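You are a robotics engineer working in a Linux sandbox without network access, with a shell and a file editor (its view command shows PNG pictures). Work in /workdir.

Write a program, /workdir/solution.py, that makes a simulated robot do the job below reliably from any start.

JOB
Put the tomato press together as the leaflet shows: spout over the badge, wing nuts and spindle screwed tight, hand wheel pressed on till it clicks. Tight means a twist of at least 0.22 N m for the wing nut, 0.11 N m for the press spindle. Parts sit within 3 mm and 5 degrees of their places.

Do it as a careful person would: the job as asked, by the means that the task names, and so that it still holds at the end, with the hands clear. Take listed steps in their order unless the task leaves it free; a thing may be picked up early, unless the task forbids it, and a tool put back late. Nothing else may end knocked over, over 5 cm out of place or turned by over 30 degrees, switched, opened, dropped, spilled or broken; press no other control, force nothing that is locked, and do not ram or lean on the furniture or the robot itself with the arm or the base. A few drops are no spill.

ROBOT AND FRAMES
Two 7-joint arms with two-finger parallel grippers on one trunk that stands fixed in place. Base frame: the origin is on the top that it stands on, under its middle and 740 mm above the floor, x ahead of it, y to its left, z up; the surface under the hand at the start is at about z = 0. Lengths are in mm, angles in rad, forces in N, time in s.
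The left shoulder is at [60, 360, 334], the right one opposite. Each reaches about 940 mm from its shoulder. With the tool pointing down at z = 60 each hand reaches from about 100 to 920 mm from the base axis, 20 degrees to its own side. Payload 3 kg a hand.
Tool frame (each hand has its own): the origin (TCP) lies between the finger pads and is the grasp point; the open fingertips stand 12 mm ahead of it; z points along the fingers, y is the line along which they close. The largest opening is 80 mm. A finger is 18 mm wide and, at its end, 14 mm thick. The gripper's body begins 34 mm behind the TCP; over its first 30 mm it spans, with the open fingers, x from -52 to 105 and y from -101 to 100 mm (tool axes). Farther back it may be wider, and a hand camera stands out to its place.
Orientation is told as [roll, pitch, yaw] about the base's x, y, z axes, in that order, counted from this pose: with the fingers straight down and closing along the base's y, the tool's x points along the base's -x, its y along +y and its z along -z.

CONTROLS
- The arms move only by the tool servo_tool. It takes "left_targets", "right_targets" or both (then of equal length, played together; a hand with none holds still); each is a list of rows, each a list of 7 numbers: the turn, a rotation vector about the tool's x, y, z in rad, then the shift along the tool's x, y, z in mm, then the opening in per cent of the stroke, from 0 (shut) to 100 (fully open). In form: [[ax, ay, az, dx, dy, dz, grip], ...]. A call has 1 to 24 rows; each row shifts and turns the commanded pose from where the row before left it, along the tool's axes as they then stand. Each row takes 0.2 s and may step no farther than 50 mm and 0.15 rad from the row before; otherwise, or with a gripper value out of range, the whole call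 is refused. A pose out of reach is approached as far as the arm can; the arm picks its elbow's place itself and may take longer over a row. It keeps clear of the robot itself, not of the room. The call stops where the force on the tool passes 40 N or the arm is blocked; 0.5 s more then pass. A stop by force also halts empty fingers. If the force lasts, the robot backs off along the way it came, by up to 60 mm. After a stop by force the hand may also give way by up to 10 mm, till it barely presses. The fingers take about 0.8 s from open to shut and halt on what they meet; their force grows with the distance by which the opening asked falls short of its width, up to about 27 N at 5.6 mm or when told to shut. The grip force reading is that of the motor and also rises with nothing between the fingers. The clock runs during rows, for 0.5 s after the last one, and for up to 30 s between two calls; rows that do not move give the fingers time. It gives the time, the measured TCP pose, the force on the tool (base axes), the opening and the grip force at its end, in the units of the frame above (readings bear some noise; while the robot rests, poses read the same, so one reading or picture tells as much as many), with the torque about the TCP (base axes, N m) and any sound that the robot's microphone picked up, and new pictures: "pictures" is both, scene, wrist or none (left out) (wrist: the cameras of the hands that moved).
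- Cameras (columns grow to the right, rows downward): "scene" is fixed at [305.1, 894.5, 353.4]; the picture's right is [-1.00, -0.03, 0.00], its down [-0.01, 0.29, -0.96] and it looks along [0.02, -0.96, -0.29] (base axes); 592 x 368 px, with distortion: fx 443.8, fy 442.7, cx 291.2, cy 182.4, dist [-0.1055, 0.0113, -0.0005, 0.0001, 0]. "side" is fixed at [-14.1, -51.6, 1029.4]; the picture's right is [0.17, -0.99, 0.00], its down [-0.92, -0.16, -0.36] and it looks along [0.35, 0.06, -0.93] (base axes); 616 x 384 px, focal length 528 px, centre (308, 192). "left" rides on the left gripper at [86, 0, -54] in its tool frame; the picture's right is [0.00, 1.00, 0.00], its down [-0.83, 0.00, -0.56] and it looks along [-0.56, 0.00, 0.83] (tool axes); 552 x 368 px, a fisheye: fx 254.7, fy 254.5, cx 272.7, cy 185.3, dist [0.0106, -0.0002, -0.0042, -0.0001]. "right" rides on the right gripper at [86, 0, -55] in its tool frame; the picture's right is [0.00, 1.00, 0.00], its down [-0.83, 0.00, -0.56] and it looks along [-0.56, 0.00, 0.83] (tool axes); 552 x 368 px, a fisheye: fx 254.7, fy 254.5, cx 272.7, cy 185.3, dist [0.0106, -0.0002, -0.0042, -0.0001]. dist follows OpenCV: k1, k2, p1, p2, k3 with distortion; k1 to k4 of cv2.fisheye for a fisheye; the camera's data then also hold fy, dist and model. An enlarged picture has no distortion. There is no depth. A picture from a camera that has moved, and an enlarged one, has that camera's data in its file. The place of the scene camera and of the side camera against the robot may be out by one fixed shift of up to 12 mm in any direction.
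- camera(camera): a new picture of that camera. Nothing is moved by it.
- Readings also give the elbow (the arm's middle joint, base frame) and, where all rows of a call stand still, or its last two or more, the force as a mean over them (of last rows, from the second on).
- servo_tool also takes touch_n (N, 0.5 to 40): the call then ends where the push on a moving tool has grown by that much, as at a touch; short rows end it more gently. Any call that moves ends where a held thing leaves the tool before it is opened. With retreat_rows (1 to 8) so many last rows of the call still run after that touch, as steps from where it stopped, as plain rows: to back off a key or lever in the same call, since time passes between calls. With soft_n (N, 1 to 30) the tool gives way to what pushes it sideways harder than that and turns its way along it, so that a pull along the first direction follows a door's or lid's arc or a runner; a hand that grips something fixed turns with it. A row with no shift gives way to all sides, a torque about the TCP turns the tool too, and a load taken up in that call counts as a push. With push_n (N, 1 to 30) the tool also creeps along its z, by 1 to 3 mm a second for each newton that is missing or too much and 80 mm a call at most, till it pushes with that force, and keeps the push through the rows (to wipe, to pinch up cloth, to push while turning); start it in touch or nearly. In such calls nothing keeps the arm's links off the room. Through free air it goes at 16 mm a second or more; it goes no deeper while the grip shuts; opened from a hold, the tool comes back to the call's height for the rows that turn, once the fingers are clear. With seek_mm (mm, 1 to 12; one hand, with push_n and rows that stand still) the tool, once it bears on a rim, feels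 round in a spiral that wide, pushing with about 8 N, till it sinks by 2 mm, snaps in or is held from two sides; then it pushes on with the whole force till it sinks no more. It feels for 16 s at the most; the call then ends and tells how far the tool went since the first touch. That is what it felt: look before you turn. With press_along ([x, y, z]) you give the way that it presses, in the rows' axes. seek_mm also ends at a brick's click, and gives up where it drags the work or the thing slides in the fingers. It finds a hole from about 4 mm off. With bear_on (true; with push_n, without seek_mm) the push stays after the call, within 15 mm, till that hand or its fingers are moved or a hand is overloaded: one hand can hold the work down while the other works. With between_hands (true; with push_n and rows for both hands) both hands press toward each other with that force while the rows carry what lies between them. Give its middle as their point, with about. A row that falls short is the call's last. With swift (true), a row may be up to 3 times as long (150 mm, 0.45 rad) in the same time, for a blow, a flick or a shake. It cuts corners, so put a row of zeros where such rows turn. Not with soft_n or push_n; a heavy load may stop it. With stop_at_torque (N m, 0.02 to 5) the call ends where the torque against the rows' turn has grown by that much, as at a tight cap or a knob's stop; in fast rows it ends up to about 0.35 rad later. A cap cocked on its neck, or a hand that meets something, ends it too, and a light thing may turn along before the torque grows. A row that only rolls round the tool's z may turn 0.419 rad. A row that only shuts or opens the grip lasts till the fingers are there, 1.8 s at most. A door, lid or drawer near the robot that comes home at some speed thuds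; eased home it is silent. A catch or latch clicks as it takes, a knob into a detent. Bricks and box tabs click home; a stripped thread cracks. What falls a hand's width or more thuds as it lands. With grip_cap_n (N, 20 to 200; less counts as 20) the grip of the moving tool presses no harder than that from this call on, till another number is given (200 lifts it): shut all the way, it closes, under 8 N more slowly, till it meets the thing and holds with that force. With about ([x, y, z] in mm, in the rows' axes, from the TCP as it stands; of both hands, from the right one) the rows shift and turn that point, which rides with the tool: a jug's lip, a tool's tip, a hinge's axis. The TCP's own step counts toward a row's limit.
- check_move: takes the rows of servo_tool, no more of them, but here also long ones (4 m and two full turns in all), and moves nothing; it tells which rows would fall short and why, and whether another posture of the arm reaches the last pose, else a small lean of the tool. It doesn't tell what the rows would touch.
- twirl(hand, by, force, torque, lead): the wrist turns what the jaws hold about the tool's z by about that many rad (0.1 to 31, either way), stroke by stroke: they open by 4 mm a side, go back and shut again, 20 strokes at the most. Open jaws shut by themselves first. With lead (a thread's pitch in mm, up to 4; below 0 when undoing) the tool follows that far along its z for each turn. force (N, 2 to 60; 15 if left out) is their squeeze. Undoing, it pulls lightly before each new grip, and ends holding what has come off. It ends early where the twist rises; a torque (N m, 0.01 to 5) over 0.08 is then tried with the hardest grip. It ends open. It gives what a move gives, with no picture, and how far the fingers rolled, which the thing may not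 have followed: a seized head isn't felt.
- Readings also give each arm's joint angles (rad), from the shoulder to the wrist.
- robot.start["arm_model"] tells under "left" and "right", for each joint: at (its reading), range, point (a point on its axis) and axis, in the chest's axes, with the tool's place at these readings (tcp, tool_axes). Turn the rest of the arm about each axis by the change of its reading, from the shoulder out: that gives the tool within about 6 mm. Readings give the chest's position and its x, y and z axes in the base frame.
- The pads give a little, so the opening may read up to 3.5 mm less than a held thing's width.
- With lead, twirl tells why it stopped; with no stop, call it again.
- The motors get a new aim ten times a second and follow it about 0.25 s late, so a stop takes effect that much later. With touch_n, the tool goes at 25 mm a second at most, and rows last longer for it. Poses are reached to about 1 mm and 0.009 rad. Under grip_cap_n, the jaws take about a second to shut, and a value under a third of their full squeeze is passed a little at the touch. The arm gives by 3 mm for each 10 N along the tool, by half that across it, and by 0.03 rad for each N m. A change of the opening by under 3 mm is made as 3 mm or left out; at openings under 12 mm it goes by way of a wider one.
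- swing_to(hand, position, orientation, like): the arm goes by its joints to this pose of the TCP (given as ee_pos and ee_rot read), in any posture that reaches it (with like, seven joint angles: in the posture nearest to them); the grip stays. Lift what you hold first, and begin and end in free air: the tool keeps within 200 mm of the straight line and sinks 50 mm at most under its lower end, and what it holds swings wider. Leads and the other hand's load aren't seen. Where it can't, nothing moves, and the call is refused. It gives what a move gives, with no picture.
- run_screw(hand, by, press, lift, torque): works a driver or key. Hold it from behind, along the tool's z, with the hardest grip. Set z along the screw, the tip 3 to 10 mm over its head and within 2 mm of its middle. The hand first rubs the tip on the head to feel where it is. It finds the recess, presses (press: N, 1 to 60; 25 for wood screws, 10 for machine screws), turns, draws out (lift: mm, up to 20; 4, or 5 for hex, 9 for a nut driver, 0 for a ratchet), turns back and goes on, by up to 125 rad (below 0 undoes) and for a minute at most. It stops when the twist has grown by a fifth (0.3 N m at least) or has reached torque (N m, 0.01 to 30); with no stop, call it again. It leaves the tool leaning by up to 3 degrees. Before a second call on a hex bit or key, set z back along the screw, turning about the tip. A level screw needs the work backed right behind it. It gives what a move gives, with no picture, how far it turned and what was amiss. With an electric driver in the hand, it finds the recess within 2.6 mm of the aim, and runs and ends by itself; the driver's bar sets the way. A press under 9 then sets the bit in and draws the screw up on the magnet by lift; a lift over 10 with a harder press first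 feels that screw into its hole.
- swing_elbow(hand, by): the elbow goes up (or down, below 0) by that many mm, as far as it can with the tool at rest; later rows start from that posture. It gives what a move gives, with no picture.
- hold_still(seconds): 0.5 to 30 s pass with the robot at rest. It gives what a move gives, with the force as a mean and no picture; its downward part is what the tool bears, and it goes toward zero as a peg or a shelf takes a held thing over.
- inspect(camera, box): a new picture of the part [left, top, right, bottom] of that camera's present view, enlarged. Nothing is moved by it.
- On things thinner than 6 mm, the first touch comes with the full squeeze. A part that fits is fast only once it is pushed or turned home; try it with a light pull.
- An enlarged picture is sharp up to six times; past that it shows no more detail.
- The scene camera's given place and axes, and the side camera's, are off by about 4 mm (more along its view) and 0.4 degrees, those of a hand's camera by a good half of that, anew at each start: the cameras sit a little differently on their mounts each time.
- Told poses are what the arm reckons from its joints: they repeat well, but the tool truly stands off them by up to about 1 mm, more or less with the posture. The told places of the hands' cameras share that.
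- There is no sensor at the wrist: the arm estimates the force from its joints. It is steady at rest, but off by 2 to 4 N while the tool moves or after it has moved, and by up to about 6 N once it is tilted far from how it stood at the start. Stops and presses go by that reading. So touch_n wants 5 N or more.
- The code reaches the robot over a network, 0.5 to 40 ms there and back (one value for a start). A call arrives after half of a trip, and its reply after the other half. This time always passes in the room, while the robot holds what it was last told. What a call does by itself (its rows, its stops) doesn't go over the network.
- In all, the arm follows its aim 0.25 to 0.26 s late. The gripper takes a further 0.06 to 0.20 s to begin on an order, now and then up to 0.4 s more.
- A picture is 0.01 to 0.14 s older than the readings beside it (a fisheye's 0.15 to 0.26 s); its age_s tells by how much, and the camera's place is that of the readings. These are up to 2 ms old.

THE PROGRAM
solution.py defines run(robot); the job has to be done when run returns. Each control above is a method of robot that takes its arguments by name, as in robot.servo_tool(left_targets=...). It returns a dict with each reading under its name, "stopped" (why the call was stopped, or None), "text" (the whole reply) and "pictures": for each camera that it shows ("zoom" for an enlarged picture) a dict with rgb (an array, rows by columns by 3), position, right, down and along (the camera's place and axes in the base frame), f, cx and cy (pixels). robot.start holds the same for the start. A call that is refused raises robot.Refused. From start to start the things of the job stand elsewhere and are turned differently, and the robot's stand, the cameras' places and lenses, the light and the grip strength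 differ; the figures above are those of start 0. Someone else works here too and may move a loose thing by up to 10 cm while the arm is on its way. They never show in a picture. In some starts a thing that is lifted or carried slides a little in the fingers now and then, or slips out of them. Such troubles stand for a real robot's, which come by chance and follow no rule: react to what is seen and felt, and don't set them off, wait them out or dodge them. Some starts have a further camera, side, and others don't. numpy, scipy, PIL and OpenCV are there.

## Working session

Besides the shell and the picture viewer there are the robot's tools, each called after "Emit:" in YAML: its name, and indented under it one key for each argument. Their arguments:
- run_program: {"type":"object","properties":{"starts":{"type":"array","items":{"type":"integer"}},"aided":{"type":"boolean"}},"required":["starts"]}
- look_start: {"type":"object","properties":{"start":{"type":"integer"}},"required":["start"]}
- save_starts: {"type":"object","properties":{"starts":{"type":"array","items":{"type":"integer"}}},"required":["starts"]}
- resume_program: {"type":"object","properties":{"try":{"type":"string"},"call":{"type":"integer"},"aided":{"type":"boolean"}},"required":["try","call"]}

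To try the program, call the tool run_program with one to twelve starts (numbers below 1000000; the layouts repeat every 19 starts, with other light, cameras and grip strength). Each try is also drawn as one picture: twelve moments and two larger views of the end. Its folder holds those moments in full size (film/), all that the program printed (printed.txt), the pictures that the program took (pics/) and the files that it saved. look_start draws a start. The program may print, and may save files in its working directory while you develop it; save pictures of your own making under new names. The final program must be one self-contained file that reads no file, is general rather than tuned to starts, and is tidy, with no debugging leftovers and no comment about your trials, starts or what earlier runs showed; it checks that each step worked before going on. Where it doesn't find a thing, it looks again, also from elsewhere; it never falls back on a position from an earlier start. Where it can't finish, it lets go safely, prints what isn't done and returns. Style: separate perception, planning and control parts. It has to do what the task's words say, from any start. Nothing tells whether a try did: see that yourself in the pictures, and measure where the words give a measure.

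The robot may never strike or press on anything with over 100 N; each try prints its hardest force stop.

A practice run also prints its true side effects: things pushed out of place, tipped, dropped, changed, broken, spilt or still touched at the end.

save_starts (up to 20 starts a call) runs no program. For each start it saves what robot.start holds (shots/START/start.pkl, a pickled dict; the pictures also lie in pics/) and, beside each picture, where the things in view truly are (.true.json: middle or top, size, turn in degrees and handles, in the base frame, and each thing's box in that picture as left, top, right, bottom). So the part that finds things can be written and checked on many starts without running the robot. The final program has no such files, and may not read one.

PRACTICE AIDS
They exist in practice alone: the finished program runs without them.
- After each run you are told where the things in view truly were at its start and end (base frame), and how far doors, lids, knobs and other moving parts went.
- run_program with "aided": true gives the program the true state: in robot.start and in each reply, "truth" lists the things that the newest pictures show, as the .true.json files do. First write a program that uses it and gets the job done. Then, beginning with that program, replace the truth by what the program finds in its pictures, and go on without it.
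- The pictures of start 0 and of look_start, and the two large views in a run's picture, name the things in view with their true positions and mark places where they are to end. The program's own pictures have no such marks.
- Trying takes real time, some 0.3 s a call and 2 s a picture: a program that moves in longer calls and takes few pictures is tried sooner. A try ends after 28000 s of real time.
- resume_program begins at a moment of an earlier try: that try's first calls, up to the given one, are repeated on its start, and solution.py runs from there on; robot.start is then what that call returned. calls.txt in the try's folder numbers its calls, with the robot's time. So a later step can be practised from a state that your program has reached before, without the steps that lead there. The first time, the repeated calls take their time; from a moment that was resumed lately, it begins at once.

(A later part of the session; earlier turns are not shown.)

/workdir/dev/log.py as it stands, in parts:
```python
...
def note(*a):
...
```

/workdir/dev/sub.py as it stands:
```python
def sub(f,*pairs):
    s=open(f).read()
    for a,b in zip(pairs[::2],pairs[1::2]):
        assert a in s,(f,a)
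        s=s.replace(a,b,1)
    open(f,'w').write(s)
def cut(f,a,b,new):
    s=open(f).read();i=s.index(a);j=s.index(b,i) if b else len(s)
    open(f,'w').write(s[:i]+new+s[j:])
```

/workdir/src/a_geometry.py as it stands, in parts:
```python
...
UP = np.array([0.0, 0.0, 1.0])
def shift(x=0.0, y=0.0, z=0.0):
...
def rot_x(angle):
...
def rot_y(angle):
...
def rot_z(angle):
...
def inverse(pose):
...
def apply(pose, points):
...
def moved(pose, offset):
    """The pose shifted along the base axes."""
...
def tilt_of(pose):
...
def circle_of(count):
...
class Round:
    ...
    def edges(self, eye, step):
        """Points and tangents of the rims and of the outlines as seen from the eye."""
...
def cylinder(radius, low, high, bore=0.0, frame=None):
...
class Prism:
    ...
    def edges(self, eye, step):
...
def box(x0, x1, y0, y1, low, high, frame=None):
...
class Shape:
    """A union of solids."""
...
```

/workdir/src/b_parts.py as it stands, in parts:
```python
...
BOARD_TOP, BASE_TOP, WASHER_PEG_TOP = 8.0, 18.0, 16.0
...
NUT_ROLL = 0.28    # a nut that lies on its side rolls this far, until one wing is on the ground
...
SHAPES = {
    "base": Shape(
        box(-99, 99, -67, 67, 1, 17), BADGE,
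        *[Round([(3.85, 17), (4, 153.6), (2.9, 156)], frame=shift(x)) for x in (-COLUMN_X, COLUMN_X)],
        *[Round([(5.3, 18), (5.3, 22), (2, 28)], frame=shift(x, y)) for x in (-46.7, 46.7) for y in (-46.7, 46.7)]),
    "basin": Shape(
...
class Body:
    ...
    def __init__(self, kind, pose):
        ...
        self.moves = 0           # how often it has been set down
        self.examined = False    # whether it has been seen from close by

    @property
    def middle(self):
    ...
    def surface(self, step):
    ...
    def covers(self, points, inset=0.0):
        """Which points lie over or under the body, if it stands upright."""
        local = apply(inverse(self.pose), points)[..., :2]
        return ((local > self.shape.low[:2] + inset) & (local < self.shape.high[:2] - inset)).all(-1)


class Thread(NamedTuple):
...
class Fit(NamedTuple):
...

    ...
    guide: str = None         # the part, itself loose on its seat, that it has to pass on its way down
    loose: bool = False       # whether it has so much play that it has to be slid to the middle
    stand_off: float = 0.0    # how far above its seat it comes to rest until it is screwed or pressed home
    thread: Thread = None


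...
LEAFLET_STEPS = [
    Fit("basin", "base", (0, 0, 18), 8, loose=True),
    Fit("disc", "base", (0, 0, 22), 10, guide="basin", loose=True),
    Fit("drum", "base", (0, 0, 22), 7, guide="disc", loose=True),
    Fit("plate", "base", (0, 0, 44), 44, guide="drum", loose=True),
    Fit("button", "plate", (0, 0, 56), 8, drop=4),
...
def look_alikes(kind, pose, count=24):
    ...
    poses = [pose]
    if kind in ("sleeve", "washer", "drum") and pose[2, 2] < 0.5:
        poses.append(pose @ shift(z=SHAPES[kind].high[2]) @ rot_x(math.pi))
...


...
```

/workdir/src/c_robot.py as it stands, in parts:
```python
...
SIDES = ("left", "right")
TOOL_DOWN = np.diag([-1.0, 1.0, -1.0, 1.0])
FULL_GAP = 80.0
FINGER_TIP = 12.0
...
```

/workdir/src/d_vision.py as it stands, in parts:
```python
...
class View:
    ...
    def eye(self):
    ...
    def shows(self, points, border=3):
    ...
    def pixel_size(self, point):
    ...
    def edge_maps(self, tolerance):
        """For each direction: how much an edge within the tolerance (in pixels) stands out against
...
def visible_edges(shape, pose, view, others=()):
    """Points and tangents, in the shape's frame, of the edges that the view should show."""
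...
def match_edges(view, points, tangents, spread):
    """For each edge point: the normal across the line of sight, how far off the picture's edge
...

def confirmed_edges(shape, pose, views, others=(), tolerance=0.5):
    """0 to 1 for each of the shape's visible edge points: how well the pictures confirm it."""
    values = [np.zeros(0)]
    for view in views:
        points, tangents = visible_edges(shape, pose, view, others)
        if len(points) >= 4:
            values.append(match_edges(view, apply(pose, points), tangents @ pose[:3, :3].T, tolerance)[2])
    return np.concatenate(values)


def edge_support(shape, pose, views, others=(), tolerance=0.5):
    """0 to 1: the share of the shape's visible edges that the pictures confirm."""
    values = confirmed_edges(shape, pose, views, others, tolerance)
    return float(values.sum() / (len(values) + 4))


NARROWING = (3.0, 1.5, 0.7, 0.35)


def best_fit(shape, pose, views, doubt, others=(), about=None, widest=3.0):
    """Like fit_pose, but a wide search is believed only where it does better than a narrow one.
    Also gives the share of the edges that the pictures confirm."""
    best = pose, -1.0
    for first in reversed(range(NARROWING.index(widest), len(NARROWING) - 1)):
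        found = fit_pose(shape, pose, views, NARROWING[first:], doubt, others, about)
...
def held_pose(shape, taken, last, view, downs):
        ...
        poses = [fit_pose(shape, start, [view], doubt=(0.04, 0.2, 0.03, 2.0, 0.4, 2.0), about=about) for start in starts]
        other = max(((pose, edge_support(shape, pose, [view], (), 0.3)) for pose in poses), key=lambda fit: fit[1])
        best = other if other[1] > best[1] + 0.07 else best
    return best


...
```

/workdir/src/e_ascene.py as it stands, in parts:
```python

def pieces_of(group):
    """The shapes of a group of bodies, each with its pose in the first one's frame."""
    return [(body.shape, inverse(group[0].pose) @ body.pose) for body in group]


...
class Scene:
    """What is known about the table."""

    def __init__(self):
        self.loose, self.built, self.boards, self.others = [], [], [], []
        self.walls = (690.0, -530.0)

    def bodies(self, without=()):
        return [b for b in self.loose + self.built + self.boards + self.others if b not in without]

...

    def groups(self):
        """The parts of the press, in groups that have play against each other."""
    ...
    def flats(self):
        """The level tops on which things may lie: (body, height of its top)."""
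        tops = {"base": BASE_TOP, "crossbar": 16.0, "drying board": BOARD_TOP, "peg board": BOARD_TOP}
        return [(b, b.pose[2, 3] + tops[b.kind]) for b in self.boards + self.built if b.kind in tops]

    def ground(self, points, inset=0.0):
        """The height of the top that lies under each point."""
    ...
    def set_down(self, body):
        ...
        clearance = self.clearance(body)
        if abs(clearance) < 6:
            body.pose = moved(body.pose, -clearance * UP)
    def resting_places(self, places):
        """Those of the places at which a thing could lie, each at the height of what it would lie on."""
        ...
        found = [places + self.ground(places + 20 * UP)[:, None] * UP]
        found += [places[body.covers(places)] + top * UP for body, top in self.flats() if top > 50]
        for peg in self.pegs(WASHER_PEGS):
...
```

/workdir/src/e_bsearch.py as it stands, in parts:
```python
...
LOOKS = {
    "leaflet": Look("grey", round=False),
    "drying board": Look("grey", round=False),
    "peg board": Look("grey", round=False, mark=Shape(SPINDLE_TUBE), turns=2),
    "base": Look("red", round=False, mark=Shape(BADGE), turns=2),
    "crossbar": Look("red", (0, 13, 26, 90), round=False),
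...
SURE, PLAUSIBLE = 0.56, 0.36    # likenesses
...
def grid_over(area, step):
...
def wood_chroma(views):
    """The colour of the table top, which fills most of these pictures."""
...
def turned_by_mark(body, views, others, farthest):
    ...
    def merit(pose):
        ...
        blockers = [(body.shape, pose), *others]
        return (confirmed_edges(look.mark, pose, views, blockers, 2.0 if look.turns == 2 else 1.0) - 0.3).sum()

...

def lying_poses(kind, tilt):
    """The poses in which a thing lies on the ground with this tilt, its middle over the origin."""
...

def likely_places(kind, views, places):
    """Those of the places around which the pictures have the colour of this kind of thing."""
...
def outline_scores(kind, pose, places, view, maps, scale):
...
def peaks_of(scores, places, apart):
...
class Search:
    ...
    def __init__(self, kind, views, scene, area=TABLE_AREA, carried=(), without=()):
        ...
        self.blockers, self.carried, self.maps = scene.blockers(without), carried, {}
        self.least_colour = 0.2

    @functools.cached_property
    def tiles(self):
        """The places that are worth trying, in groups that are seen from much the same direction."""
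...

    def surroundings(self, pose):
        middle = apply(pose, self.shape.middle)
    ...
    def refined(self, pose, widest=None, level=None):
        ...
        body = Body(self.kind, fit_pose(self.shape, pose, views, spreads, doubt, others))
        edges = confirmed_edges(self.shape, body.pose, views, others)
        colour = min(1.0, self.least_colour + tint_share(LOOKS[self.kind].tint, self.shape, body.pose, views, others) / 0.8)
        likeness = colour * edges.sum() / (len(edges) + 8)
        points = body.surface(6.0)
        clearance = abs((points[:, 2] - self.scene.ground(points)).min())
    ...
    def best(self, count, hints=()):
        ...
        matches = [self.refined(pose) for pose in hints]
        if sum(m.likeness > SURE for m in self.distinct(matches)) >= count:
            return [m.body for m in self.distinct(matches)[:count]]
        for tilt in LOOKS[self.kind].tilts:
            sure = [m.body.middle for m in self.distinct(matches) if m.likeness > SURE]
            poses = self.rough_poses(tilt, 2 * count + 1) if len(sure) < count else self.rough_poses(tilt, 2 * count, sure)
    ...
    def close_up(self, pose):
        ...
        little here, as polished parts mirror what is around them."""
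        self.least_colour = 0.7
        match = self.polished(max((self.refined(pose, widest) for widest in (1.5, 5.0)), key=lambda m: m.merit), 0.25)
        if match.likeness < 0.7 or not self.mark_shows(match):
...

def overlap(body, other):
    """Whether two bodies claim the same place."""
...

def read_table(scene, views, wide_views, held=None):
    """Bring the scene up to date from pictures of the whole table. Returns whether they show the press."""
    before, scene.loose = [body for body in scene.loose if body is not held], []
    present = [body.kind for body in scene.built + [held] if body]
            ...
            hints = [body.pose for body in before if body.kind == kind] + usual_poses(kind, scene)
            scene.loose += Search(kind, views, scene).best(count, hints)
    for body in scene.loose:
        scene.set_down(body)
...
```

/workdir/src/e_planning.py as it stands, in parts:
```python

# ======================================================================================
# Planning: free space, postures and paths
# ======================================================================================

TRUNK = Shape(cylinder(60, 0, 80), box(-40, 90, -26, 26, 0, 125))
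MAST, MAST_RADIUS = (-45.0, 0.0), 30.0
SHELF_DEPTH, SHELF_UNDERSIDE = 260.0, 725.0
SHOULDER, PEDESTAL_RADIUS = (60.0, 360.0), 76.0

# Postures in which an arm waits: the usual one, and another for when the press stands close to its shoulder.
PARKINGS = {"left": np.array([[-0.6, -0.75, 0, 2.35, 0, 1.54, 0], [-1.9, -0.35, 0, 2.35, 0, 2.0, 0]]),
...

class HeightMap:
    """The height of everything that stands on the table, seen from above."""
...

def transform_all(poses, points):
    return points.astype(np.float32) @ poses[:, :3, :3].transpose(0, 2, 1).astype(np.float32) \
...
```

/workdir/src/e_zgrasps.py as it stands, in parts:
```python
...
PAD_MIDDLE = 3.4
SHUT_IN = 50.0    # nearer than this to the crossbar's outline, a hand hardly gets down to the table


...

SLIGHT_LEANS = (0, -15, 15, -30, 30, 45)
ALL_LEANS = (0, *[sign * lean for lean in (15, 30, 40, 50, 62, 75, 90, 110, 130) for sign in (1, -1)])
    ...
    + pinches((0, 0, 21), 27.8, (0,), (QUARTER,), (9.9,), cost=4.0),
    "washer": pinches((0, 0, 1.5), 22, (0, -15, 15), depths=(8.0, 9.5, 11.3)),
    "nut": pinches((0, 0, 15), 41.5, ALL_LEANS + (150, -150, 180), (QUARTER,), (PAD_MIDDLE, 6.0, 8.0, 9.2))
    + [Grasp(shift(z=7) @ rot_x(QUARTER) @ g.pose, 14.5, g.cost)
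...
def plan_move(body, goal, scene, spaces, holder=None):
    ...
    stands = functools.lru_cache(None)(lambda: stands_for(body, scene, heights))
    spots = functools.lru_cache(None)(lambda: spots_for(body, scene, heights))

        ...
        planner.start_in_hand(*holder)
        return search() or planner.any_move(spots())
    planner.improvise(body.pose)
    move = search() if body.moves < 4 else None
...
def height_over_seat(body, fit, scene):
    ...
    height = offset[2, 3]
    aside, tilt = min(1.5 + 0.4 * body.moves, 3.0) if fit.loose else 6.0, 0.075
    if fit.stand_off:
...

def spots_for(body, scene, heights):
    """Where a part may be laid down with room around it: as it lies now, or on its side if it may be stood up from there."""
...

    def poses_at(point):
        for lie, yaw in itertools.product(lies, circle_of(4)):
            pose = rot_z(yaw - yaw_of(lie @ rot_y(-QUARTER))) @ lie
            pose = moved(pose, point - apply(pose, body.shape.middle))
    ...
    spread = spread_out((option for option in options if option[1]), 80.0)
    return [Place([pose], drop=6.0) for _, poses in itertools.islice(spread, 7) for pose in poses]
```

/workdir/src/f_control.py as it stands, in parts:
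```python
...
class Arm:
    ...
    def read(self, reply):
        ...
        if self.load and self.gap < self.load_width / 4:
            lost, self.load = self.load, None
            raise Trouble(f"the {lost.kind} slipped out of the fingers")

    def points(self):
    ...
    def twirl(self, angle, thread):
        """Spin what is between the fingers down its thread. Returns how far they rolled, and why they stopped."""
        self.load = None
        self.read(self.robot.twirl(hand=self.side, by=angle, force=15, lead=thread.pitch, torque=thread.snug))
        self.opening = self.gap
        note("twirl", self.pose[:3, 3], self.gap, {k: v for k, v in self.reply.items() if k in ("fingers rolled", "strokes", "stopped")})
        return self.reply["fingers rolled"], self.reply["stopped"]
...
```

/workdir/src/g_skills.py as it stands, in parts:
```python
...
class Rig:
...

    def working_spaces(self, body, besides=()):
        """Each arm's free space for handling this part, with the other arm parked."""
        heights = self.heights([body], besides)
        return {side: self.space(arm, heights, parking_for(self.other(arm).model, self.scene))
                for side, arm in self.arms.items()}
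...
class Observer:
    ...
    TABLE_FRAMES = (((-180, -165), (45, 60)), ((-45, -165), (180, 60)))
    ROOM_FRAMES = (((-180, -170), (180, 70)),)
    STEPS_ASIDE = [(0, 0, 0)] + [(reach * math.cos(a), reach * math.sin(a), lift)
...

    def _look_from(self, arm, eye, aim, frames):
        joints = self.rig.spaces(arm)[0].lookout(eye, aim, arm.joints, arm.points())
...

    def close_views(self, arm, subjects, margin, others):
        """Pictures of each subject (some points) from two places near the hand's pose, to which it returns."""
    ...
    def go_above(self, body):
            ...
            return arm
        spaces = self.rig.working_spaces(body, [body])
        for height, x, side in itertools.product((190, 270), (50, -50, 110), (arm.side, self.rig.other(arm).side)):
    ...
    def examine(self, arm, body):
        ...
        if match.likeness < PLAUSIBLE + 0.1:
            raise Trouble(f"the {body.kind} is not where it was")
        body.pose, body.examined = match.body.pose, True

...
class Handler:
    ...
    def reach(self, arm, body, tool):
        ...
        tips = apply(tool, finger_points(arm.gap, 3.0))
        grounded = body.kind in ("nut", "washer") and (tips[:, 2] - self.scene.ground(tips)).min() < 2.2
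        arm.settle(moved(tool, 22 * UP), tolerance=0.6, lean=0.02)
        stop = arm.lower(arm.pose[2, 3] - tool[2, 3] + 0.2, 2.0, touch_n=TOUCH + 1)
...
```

```bash
cd /workdir && cp -r src bak/src_07 && cat > /tmp/e1.py <<'EOF'
exec(open('dev/sub.py').read())
# ---- parts
sub('src/b_parts.py',
'''        self.examined = False    # whether it has been seen from close by
''','''        self.examined = False    # whether it has been seen from close by
        self.sure = True         # whether the pictures leave little doubt that it is there
''',
'''        local = apply(inverse(self.pose), points)[..., :2]
        return''','''        local = apply(inverse(self.pose), points)[..., :2]
        if isinstance(self.shape.solids[0], Round):
            return np.linalg.norm(local, axis=-1) < self.shape.high[0] - inset
        return''',
'''    loose: bool = False       # whether it has so much play that it has to be slid to the middle
''','''    play: float = None        # if it is so loose that it has to be slid to the middle: how far off it may stay
''',
'(0, 0, 18), 8, loose=True)','(0, 0, 18), 8, play=2.0)',
'guide="basin", loose=True','guide="basin", play=2.0',
'guide="disc", loose=True','guide="disc", play=2.8',
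'guide="drum", loose=True','guide="drum", play=1.5',
'''SPOUT = ''','''# How high the level tops, on which other things may lie, are above a thing's underside.
TOPS = {"drying board": BOARD_TOP, "peg board": BOARD_TOP, "base": BASE_TOP, "basin": 4.0, "disc": 7.0, "plate": 6.0,
        "crossbar": 16.0}
TWO_ENDED = ("sleeve", "washer", "drum")    # parts that are the same either way up

SPOUT = ''',
'if kind in ("sleeve", "washer", "drum") and','if kind in TWO_ENDED and')
# ---- vision
cut('src/d_vision.py','def confirmed_edges','NARROWING =','''def confirmed_edges(shape, pose, views, others=(), tolerance=0.5):
    """For each of the shape's visible edge points: how well the pictures confirm it (0 to 1), and its normal."""
    values, normals = [np.zeros(0)], [np.zeros((0, 3))]
    for view in views:
        points, tangents = visible_edges(shape, pose, view, others)
        if len(points) >= 4:
            normal, _, value = match_edges(view, apply(pose, points), tangents @ pose[:3, :3].T, tolerance)
            values, normals = values + [value], normals + [normal]
    return np.concatenate(values), np.concatenate(normals)


def edge_support(shape, pose, views, others=(), tolerance=0.5):
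    """0 to 1: the share of the shape's visible edges that the pictures confirm."""
    values, _ = confirmed_edges(shape, pose, views, others, tolerance)
    return float(values.sum() / (len(values) + 4))


def weakest_support(values, normals):
    """The share of confirmed edges across that level direction in which it is least."""
    level = normals[:, :2]
    return np.linalg.eigvals(np.linalg.solve(level.T @ level + 2 * np.eye(2), (level.T * values) @ level)).real.min()


''')
sub('src/d_vision.py',
'''        other = max(((pose, edge_support(shape, pose, [view], (), 0.3)) for pose in poses), key=lambda fit: fit[1])
''','''        fits = [(pose, edge_support(shape, pose, [view], (), 0.3)) for pose in poses]
        other = max(fits, key=lambda fit: fit[1] - 0.012 * abs(apply(fit[0], about)[0]))
''')
# ---- scene
s=open('src/e_planning.py').read()
i,j=s.index('class HeightMap'),s.index('def transform_all')
hm=s[i:j];s=s[:i]+s[j:]
trunk='TRUNK = Shape(cylinder(60, 0, 80), box(-40, 90, -26, 26, 0, 125))\n'
s=s.replace(trunk,'');open('src/e_planning.py','w').write(s)
sub('src/c_robot.py','PALM = ',trunk+'PALM = ')
sub('src/e_ascene.py','''

def pieces_of''','''

# ======================================================================================
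# What is known about the table
# ======================================================================================

SHUT_IN = 50.0    # nearer than this to the press, a hand hardly gets down to the table


def pieces_of''','''    """What is known about the table."""
''','''    """The things on the table."""
''','''        self.walls = (690.0, -530.0)
''','''        self.walls = (690.0, -530.0)
        self.absent = []    # bodies that a close look did not find where they were thought to be
''','''    def groups(self):''','''    def unbuild(self):
        """The last part of the press no longer counts as one."""
        self.loose.append(self.built.pop())

    def steps_left(self):
        return LEAFLET_STEPS[max(len(self.built) - 1, 0):]

    def at_press(self, kind):
        """The loose parts of a kind that lie on the press or right beside it."""
        return [body for body in self.loose if body.kind == kind and self.built[0].covers(body.middle, -SHUT_IN)]

    def riders(self, body):
        """The loose parts that lie on this one."""
        if body.kind not in TOPS or tilt_of(body.pose) > 0.1:
            return []
        return [other for other in self.loose if other is not body and body.covers(other.middle, 3.0)
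                and 0 < other.surface(6.0)[:, 2].min() - body.pose[2, 3] < TOPS[body.kind] + 5]

    def groups(self):''',
'''        tops = {"base": BASE_TOP, "crossbar": 16.0, "drying board": BOARD_TOP, "peg board": BOARD_TOP}
        return [(b, b.pose[2, 3] + tops[b.kind]) for b in self.boards + self.built if b.kind in tops]''',
'''        return [(b, b.pose[2, 3] + TOPS[b.kind]) for b in self.boards + self.built if b.kind in TOPS]''',
'if abs(clearance) < 6:','if abs(clearance) < (3.5 if body.examined else 6.0):',
'if top > 50]','if top > 40]')
open('src/e_ascene.py','a').write('\n\n'+hm.rstrip()+'\n')
sub('src/e_zgrasps.py',"SHUT_IN = 50.0    # nearer than this to the crossbar's outline, a hand hardly gets down to the table\n",'')
# ---- search
f='src/e_bsearch.py'
sub(f,'blockers, 2.0 if look.turns == 2 else 1.0) - 0.3).sum()','blockers, 2.0 if look.turns == 2 else 1.0)[0] - 0.3).sum()')
cut(f,'def lying_poses','def likely_places','''def lying_poses(kind, tilt, spin=0):
    """The poses in which a thing lies on the ground with this tilt, its middle over the origin."""
    shape = SHAPES[kind]
    pose = rot_x(math.radians(tilt)) @ rot_z(math.radians(spin)) @ shift(*-shape.middle)
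    pose = moved(pose, -apply(pose, shape.surface(6.0))[:, 2].min() * UP)
    return [pose] if LOOKS[kind].round and tilt % 180 == 0 else [rot_z(yaw) @ pose for yaw in circle_of(32)]


''')
cut(f,'    @functools.cached_property\n    def tiles','    def surroundings','''    def places(self):
        """The places that are worth trying."""
        places = grid_over(self.area, 1.4 * self.tolerance)
        if self.kind in GRASPS:
            places = self.scene.resting_places(places)
        for body in self.scene.others:
            places = places[~body.covers(places)]
        return likely_places(self.kind, self.views, places)

    @functools.cached_property
    def tiles(self):
        """The same in groups that are seen from much the same direction."""
        places = self.places()
        tiles = np.unique(places // max(120.0, 2 * self.shape.reach), axis=0, return_inverse=True)[1].ravel()
        return [places[tiles == k] for k in np.unique(tiles)]

    def trials(self, tilt, tile):
        """The poses with this tilt, each with the places to which it is to be shifted."""
        return [(pose, tile) for pose in lying_poses(self.kind, tilt)]

    def rough_poses(self, tilt, count, near=()):
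        """The likeliest poses with this tilt, anywhere or near the given points."""
        found = []
        for tile in self.tiles:
            if len(near):
                tile = tile[np.linalg.norm(tile[:, None, :2] - np.array(near)[:, :2], axis=-1).min(1) < 25]
            seeing = [view for view in self.views if view.shows(tile).sum() > 0.05 * len(tile)]
            for view in set(seeing) - set(self.maps):
                self.maps[view] = view.edge_maps(self.tolerance / view.pixel_size(tile[0]))
            for pose, places in self.trials(tilt, tile) if seeing else ():
                scores = np.divide(*sum(np.array(outline_scores(self.kind, pose, places, v, *self.maps[v])) for v in seeing))
                found += [(scores[k], moved(pose, places[k])) for k in peaks_of(scores, places, self.shape.reach)]
        kept = []
        for _, pose in sorted(found, key=lambda item: -item[0]):
            rivals = [p for p in kept if np.linalg.norm(apply(p - pose, self.shape.middle)) < self.shape.reach]
            if len(kept) < count and len(rivals) < 2 and all(np.abs(p - pose)[:3, :3].max() > 0.6 for p in rivals):
                kept.append(pose)
        return kept

''')
sub(f,'''        edges = confirmed_edges(self.shape, body.pose, views, others)
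''','''        edges, normals = confirmed_edges(self.shape, body.pose, views, others)
''','''        likeness = colour * edges.sum() / (len(edges) + 8)
''','''        likeness = colour * min(edges.sum() / (len(edges) + 8), 1.5 * weakest_support(edges, normals))
        likeness *= 0.8 ** sum(other.kind == self.kind and overlap(body, other) for other in self.absent)
        body.sure = likeness > SURE
''','''        self.least_colour = 0.2
''','''        self.least_colour, self.absent = 0.2, scene.absent
''','''        self.least_colour = 0.7
''','''        self.least_colour, self.absent = 0.7, []
''','''        if sum(m.likeness > SURE for m in self.distinct(matches)) >= count:
            return [m.body for m in self.distinct(matches)[:count]]
''','''        if sum(m.body.sure for m in self.distinct(matches)[:count]) == count:
            return [m.body for m in self.distinct(matches)[:count]]
''','if m.likeness > SURE]','if m.body.sure]',
'''def overlap(body, other):''','''class FallenSearch(Search):
    """Looks for a part that has come to rest on or against other things, at any slant."""

    @functools.cached_property
    def reliefs(self):
        """What it may have fallen onto: everything, or only what is lower than the crossbar."""
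        low = [body for body in self.known if body.pose[2, 3] < 120]
        return [HeightMap(self.known)] + [HeightMap(low)] * (len(low) < len(self.known))

    def places(self):
        places = grid_over(self.area, 1.4 * self.tolerance)
        highest = self.reliefs[0].height(places, round(self.shape.reach))
        lowest = self.reliefs[-1].height(places, 0)
        levels = [places[(highest > 0) & (lowest - 8 < z) & (z < highest + self.shape.reach)] + z * UP
                  for z in np.arange(0, 170, 4 * self.tolerance)]
        places = np.concatenate([likely_places(self.kind, self.views, level) for level in levels if len(level)] + [places[:0]])
        return places[np.unique(places[:, :2], axis=0, return_index=True)[1]]

    def trials(self, tilt, tile):
        spins = (0,) if LOOKS[self.kind].round or tilt % 180 == 0 else (0, 45, 90, 135)
        outline = self.shape.middle + 0.9 * (self.shape.surface(min(round(self.shape.reach / 4), 9)) - self.shape.middle)
        for pose in (pose for spin in spins for pose in lying_poses(self.kind, tilt, spin)):
            points = apply(pose, outline).astype(np.float32)
            under, places = tile.astype(np.float32)[:, None] + points, []
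            for relief in self.reliefs:
                heights = relief.height(under, 0)
                uneven = relief.height(under[:, ::3], 6).max(1) > heights.min(1) + 2.5
                places.append(np.c_[tile[:, :2], np.maximum((heights - points[:, 2]).max(1), heights.min(1))][uneven])
            places = np.unique(np.concatenate(places), axis=0)
            if len(places):
                yield pose, places

    def hints(self):
        """The likeliest poses."""
        return [pose for tilt in range(0, 91 if self.kind in TWO_ENDED else 181, 15) for pose in self.rough_poses(tilt, 4)]


def overlap(body, other):''',
'''def read_table(scene, views, wide_views, held=None):
    """Bring the scene up to date from pictures of the whole table. Returns whether they show the press."""
''','''def missing_kinds(scene, kinds, sure):
    """Those of the kinds of which fewer parts are known than the steps to come need."""
    needed, known = [fit.kind for fit in scene.steps_left()], [body.kind for body in scene.loose if body.sure or not sure]
    return {kind for kind in kinds if known.count(kind) < needed.count(kind)}


def read_table(scene, views, wide_views, held=None, fallen=(), spots=()):
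    """Bring the scene up to date from pictures of the whole table. Returns whether they show the press.
    Parts of the fallen kinds may lie at any slant around the given spots."""
''','''            scene.loose += Search(kind, views, scene).best(count, hints)
''','''            for spot in spots if kind in fallen else ():
                hints += FallenSearch(kind, views, scene, spot[:2] + np.array([[-180], [180]])).hints()
            scene.loose += Search(kind, views, scene).best(count, hints)
''')
# ---- grasps
f='src/e_zgrasps.py'
sub(f,'''SLIGHT_LEANS = ''','''def corner_pinches(point, width, leans, cost):
    """Grips across a point just above the ground, with the corners of the leaning fingertips."""
    return [Grasp(shift(*point) @ shift(z=-0.7) @ rot_y(lean) @ TOOL_DOWN @ shift(math.copysign(9.0, lean), 0, -FINGER_TIP),
                  width, cost + 0.6 * abs(lean)) for lean in np.radians(leans)]


SLIGHT_LEANS = ''','''depths=(8.0, 9.5, 11.3)),''','''depths=(8.0, 9.5, 11.3))
    + corner_pinches((0, 0, 1.5), 22, (-18, 18, -30, 30, -42, 42, -55, 55), 3.0),''',
'''        return search() or planner.any_move(spots())
''','''        hanging = TOOL_DOWN @ inverse(holder[1].pose)
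        return search() or planner.any_move(spots()) or planner.any_move(spots_for(body, scene, heights, [hanging], 24.0))
''','''    spots = functools.lru_cache(None)(lambda: spots_for(body, scene, heights))''',
'''    spots = functools.lru_cache(None)(lambda: spots_for(body, scene, heights, lies_for(body), 6.0))''',
'aside, tilt = min(1.5 + 0.4 * body.moves, 3.0) if fit.loose else 6.0, 0.075','aside, tilt = fit.play + 0.4 * min(body.moves, 4) if fit.play else 6.0, 0.075')
cut(f,'def spots_for','    def poses_at','''def lies_for(body):
    """How a part may be laid down: on its side if it can be stood up from there, or as it lies now."""
    if body.kind == "nut":
        return [rot_x(QUARTER) @ rot_z(roll) for roll in (-NUT_ROLL, NUT_ROLL)] + [body.pose]
    tilts = {"button": (90,), "wheel": (60, 72)}.get(body.kind, ()) if body.pose[2, 2] < -0.5 else ()
    return [rot_x(tilt) for tilt in np.radians(tilts)] + [body.pose]


def spots_for(body, scene, heights, lies, drop):
    """Where a part may be laid down in one of these ways, with room around it."""
''')
sub(f,'\n\n    def poses_at','\n    def poses_at') if '"""\n\n    def poses_at' in open(f).read() else None
sub(f,'Place([pose], drop=6.0)','Place([pose], drop=drop)')
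EOF
python3 /tmp/e1.py && python3 - <<'EOF'
import re
s=open('/workdir/src/e_zgrasps.py').read();i=s.index('def lies_for');print(s[i:])
EOF
```

```text
def lies_for(body):
    """How a part may be laid down: on its side if it can be stood up from there, or as it lies now."""
    if body.kind == "nut":
        return [rot_x(QUARTER) @ rot_z(roll) for roll in (-NUT_ROLL, NUT_ROLL)] + [body.pose]
    tilts = {"button": (90,), "wheel": (60, 72)}.get(body.kind, ()) if body.pose[2, 2] < -0.5 else ()
    return [rot_x(tilt) for tilt in np.radians(tilts)] + [body.pose]


def spots_for(body, scene, heights, lies, drop):
    """Where a part may be laid down in one of these ways, with room around it."""
    def poses_at(point):
        for lie, yaw in itertools.product(lies, circle_of(4)):
            pose = rot_z(yaw - yaw_of(lie @ rot_y(-QUARTER))) @ lie
            pose = moved(pose, point - apply(pose, body.shape.middle))
            pose = moved(pose, (point[2] - apply(pose, body.shape.surface(3.0))[:, 2].min()) * UP)
            if has_room(body.shape, pose, scene, heights, 27.0):
                yield pose

    options = ((point, list(poses_at(point))) for point in ground_points(scene, (360, 0.7 * body.middle[1], 0)))
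    spread = spread_out((option for option in options if option[1]), 80.0)
    return [Place([pose], drop=drop) for _, poses in itertools.islice(spread, 7) for pose in poses]
```

```bash
cd /workdir && cat > /tmp/e2.py <<'EOF'
exec(open('dev/sub.py').read())
f='src/e_zgrasps.py'
cut(f,'    return [Grasp(shift(*point) @ shift(z=-0.7)','\n\n\nSLIGHT_LEANS','''    return [Grasp(shift(*point) @ shift(1.5 / math.tan(2 * lean), 0, -0.7) @ rot_y(lean) @ TOOL_DOWN
                  @ shift(math.copysign(9.0, lean), 0, -FINGER_TIP), width, cost + 0.6 * abs(lean))
            for lean in np.radians(leans)]''')
f='src/f_control.py'
sub(f,'''            lost, self.load = self.load, None
''','''            lost, self.load = self.load, None
            lost.pose, lost.sure = self.pose @ self.grip, False
''','''lead=thread.pitch, torque=thread.snug))''','''lead=math.copysign(thread.pitch, angle),
                                   torque=thread.snug))''',
'''"""Spin what is between the fingers down its thread.''','''"""Spin what is between the fingers along its thread.''',
'''if k in ("fingers rolled", "strokes", "stopped")})''','''if k in ("fingers rolled", "strokes", "stopped")}, self.reply["text"][:300] if angle < 0 else "")''')
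f='src/g_skills.py'
sub(f,'''    def working_spaces(self, body, besides=()):
        """Each arm's free space for handling this part, with the other arm parked."""
        heights = self.heights([body], besides)
''','''    def working_spaces(self, without, besides=()):
        """Each arm's free space for handling these parts, with the other arm parked."""
        heights = self.heights(without, besides)
''','self.rig.working_spaces(body, [body])','self.rig.working_spaces([])')
cut(f,'    def _look_from','    def close_views','''    def _go_to_look(self, arm, eye, aim):
        """Bring the hand's camera to look from about this place. Returns whether it gets there."""
        joints = self.rig.spaces(arm)[0].lookout(eye, aim, arm.joints, arm.points())
        try:
            if joints is not None:
                self.rig.travel(arm, joints)
                arm.rest()
        except NoWay:
            return False
        return joints is not None

    def _sweep(self, side, y):
        """Pictures of a strip of the table from three places, and one of the room behind it."""
        arm, views, wide = self.rig.take_turn(side), [], []
        if not arm.load:
            arm.set_opening(FULL_GAP)
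        for eye in ((450, y, 420), (210, y + 110, 420), (210, y - 110, 420)):
            if self._go_to_look(arm, eye, (325, y, 0)):
                views += [arm.zoom(*frame) for frame in self.TABLE_FRAMES]
        if not self.scene.others and self._go_to_look(arm, (230, y - 60, 450), (600, y - 170, 50)):
            wide.append(arm.zoom(*self.ROOM_FRAME))
        if views and not arm.wood.any():
            arm.wood[:] = wood_chroma(views)
        return views, wide

    def _circle(self, spot):
        """Closer pictures of the table around a spot, from four sides."""
        arm, views = self.rig.take_turn("left" if spot[1] > 0 else "right"), []
        corners = np.array([(1, 1, 0), (-1, 1, 0), (-1, -1, 0), (1, -1, 0)])
        for corner in corners:
            if self._go_to_look(arm, spot + corner * (105, 125, 0) + 340 * UP, spot + 30 * UP):
                views += [arm.photo(spot + 65 * quarter + 40 * UP, 100.0) for quarter in corners]
        return views

    def survey(self, wanted):
        """Look over the whole table, and from more places until the press and the wanted kinds of part are found."""
        scene, views, wide_views, spots = self.scene, [], [], []
        held = self.rig.holder() and self.rig.holder().load
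        lost = [body.middle * (1, 1, 0) for body in scene.loose if body.kind in wanted and not body.sure]
        for lanes in self.LANES:
            for side in sorted(SIDES, key=lambda s: self.rig.is_parked(self.rig.arms[s])):
                near, wide = self._sweep(side, lanes[side])
                views, wide_views = views + near, wide_views + wide
            if wide_views:
                read_walls(scene, views + wide_views)
            found = read_table(scene, views, wide_views, held, missing_kinds(scene, wanted, True), spots)
            note("survey", [(b.kind, b.middle.round()) for b in scene.bodies()])
            if found and not spots and missing_kinds(scene, wanted, True):
                spots = [spot for spot, _ in spread_out(zip([scene.built[0].pose[:3, 3], *lost], itertools.count()), 130.0)]
                views += [view for spot in spots for view in self._circle(spot)]
                dump_survey(scene, views, spots, missing_kinds(scene, wanted, True))    # DEV
                found = read_table(scene, views, wide_views, held, missing_kinds(scene, wanted, True), spots)
                note("survey", [(b.kind, b.middle.round()) for b in scene.bodies()])
            if found and not missing_kinds(scene, wanted, False):
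                return

''')
sub(f,'ROOM_FRAMES = (((-180, -170), (180, 70)),)','ROOM_FRAME = ((-180, -170), (180, 70))',
'''            raise Trouble(f"the {body.kind} is not where it was")''','''            self.scene.absent.append(copy.copy(body))
            raise Trouble(f"the {body.kind} is not where it was")''',
'body.pose, body.examined = match.body.pose, True','body.pose, body.examined, body.sure = match.body.pose, True, True',
'''        grounded = body.kind in ("nut", "washer") and (tips[:, 2] - self.scene.ground(tips)).min() < 2.2
''','''        ground = max(body.surface(3.0)[:, 2].min(), self.scene.ground(tips).max())
        grounded = body.kind in ("nut", "washer") and tips[:, 2].min() < ground + 2.2
''')
EOF
grep -n "grounded" runs/041_start69/log.txt runs/039_start76/log.txt | head -20; grep -n "===== washer" runs/04*/log.txt | head
```

```text
runs/041_start69/log.txt:517:[878] grounded True [ 0.38 -0.05 -0.93] [-0.40 -0.10  0.70]
runs/041_start69/log.txt:527:[896] grounded True [ 1.19  0.89 -0.94] [-0.40  0.20  1.70]
runs/041_start69/log.txt:545:[914] grounded True [ 0.11  0.29 -0.54] [ 0.10 -0.50  1.90]
runs/041_start69/log.txt:668:[1117] grounded True [-0.56 -0.61 -0.47] [ 1.60 -1.50  1.50]
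runs/039_start76/log.txt:496:[882] grounded True [-0.70 -0.61 -0.98] [-1.50 -4.90  2.60]
runs/039_start76/log.txt:531:[930] grounded True [-0.05  0.21 -0.71] [-1.70 -4.40  2.50]
runs/039_start76/log.txt:541:[949] grounded True [ 0.33 -0.49 -0.64] [-2.20 -4.60  1.90]
runs/039_start76/log.txt:662:[1170] grounded True [0.87 0.82 0.12] [-0.30  0.70  2.60]
runs/039_start76/log.txt:674:[1189] grounded True [ 0.47  0.40 -0.74] [-0.20 -1.40  1.80]
runs/039_start76/log.txt:683:[1208] grounded True [ 0.43 -0.23 -0.52] [-0.20 -1.40  1.10]
runs/039_start76/log.txt:698:[1259] grounded True [-0.08 -0.17  0.10] [ 1.30 -0.50  0.90]
runs/039_start76/log.txt:736:[1313] grounded True [-0.31 -0.00 -0.09] [0.10 1.10 1.60]
runs/039_start76/log.txt:760:[1344] grounded True [ 0.14 -0.01 -0.42] [-0.20  0.20  0.60]
runs/039_start76/log.txt:768:[1362] grounded True [ 0.24 -0.19 -0.82] [0.20 1.80 1.40]
runs/039_start76/log.txt:775:[1379] grounded True [ 0.22  0.42 -0.93] [0.80 0.80 1.20]
runs/041_start69/log.txt:434:[700] ===== washer right [220.86 -95.05  17.50] 15.002 22 2.828 [232.38 140.99 144.00] 0.000 34.000 34.000 2.500
runs/041_start69/log.txt:440:[716] ===== washer right [218.79 -95.82  17.50] 15.002 22 2.850 [232.38 140.99 144.00] 0.000 34.000 34.000 2.500
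runs/041_start69/log.txt:445:[724] ===== washer right [218.79 -95.82  17.50] 15.002 22 2.850 [232.38 140.99 144.00] 0.000 34.000 34.000 2.500
runs/041_start69/log.txt:449:[736] ===== washer right [218.82 -95.38  17.50] 15.002 22 2.893 [232.38 140.99 144.00] 0.000 34.000 34.000 2.500
runs/041_start69/log.txt:457:[773] ===== washer left [220.68 -94.95  17.50] 15.002 22 2.923 [233.30 142.34 144.00] 0.000 34.000 34.000 2.500
runs/041_start69/log.txt:485:[815] ===== washer left [ 220.77 -144.98   17.50] 0.256 22 1.511 [230.01 -21.70 144.00] 0.000 34.000 34.000 0.000
runs/041_start72/log.txt:506:[828] ===== washer right [270.36 -94.93  17.50] 0.256 22 1.760 [300.25  91.36 144.00] 0.000 34.000 34.000 0.000
runs/041_start72/log.txt:538:[875] ===== washer left [ 270.25 -144.34   17.50] 0.256 22 2.256 [153.56  23.78 144.00] 0.000 34.000 34.000 0.000
runs/041_start74/log.txt:332:[610] ===== washer right [270.63 -86.44  17.50] 0.256 22 1.857 [327.53 193.11 144.00] 0.000 34.000 34.000 0.000
runs/041_start74/log.txt:350:[639] ===== washer right held 2.332 20.600 0.272 [327.57 195.37 144.00] 0.000 20.600 32.600 0.000
```

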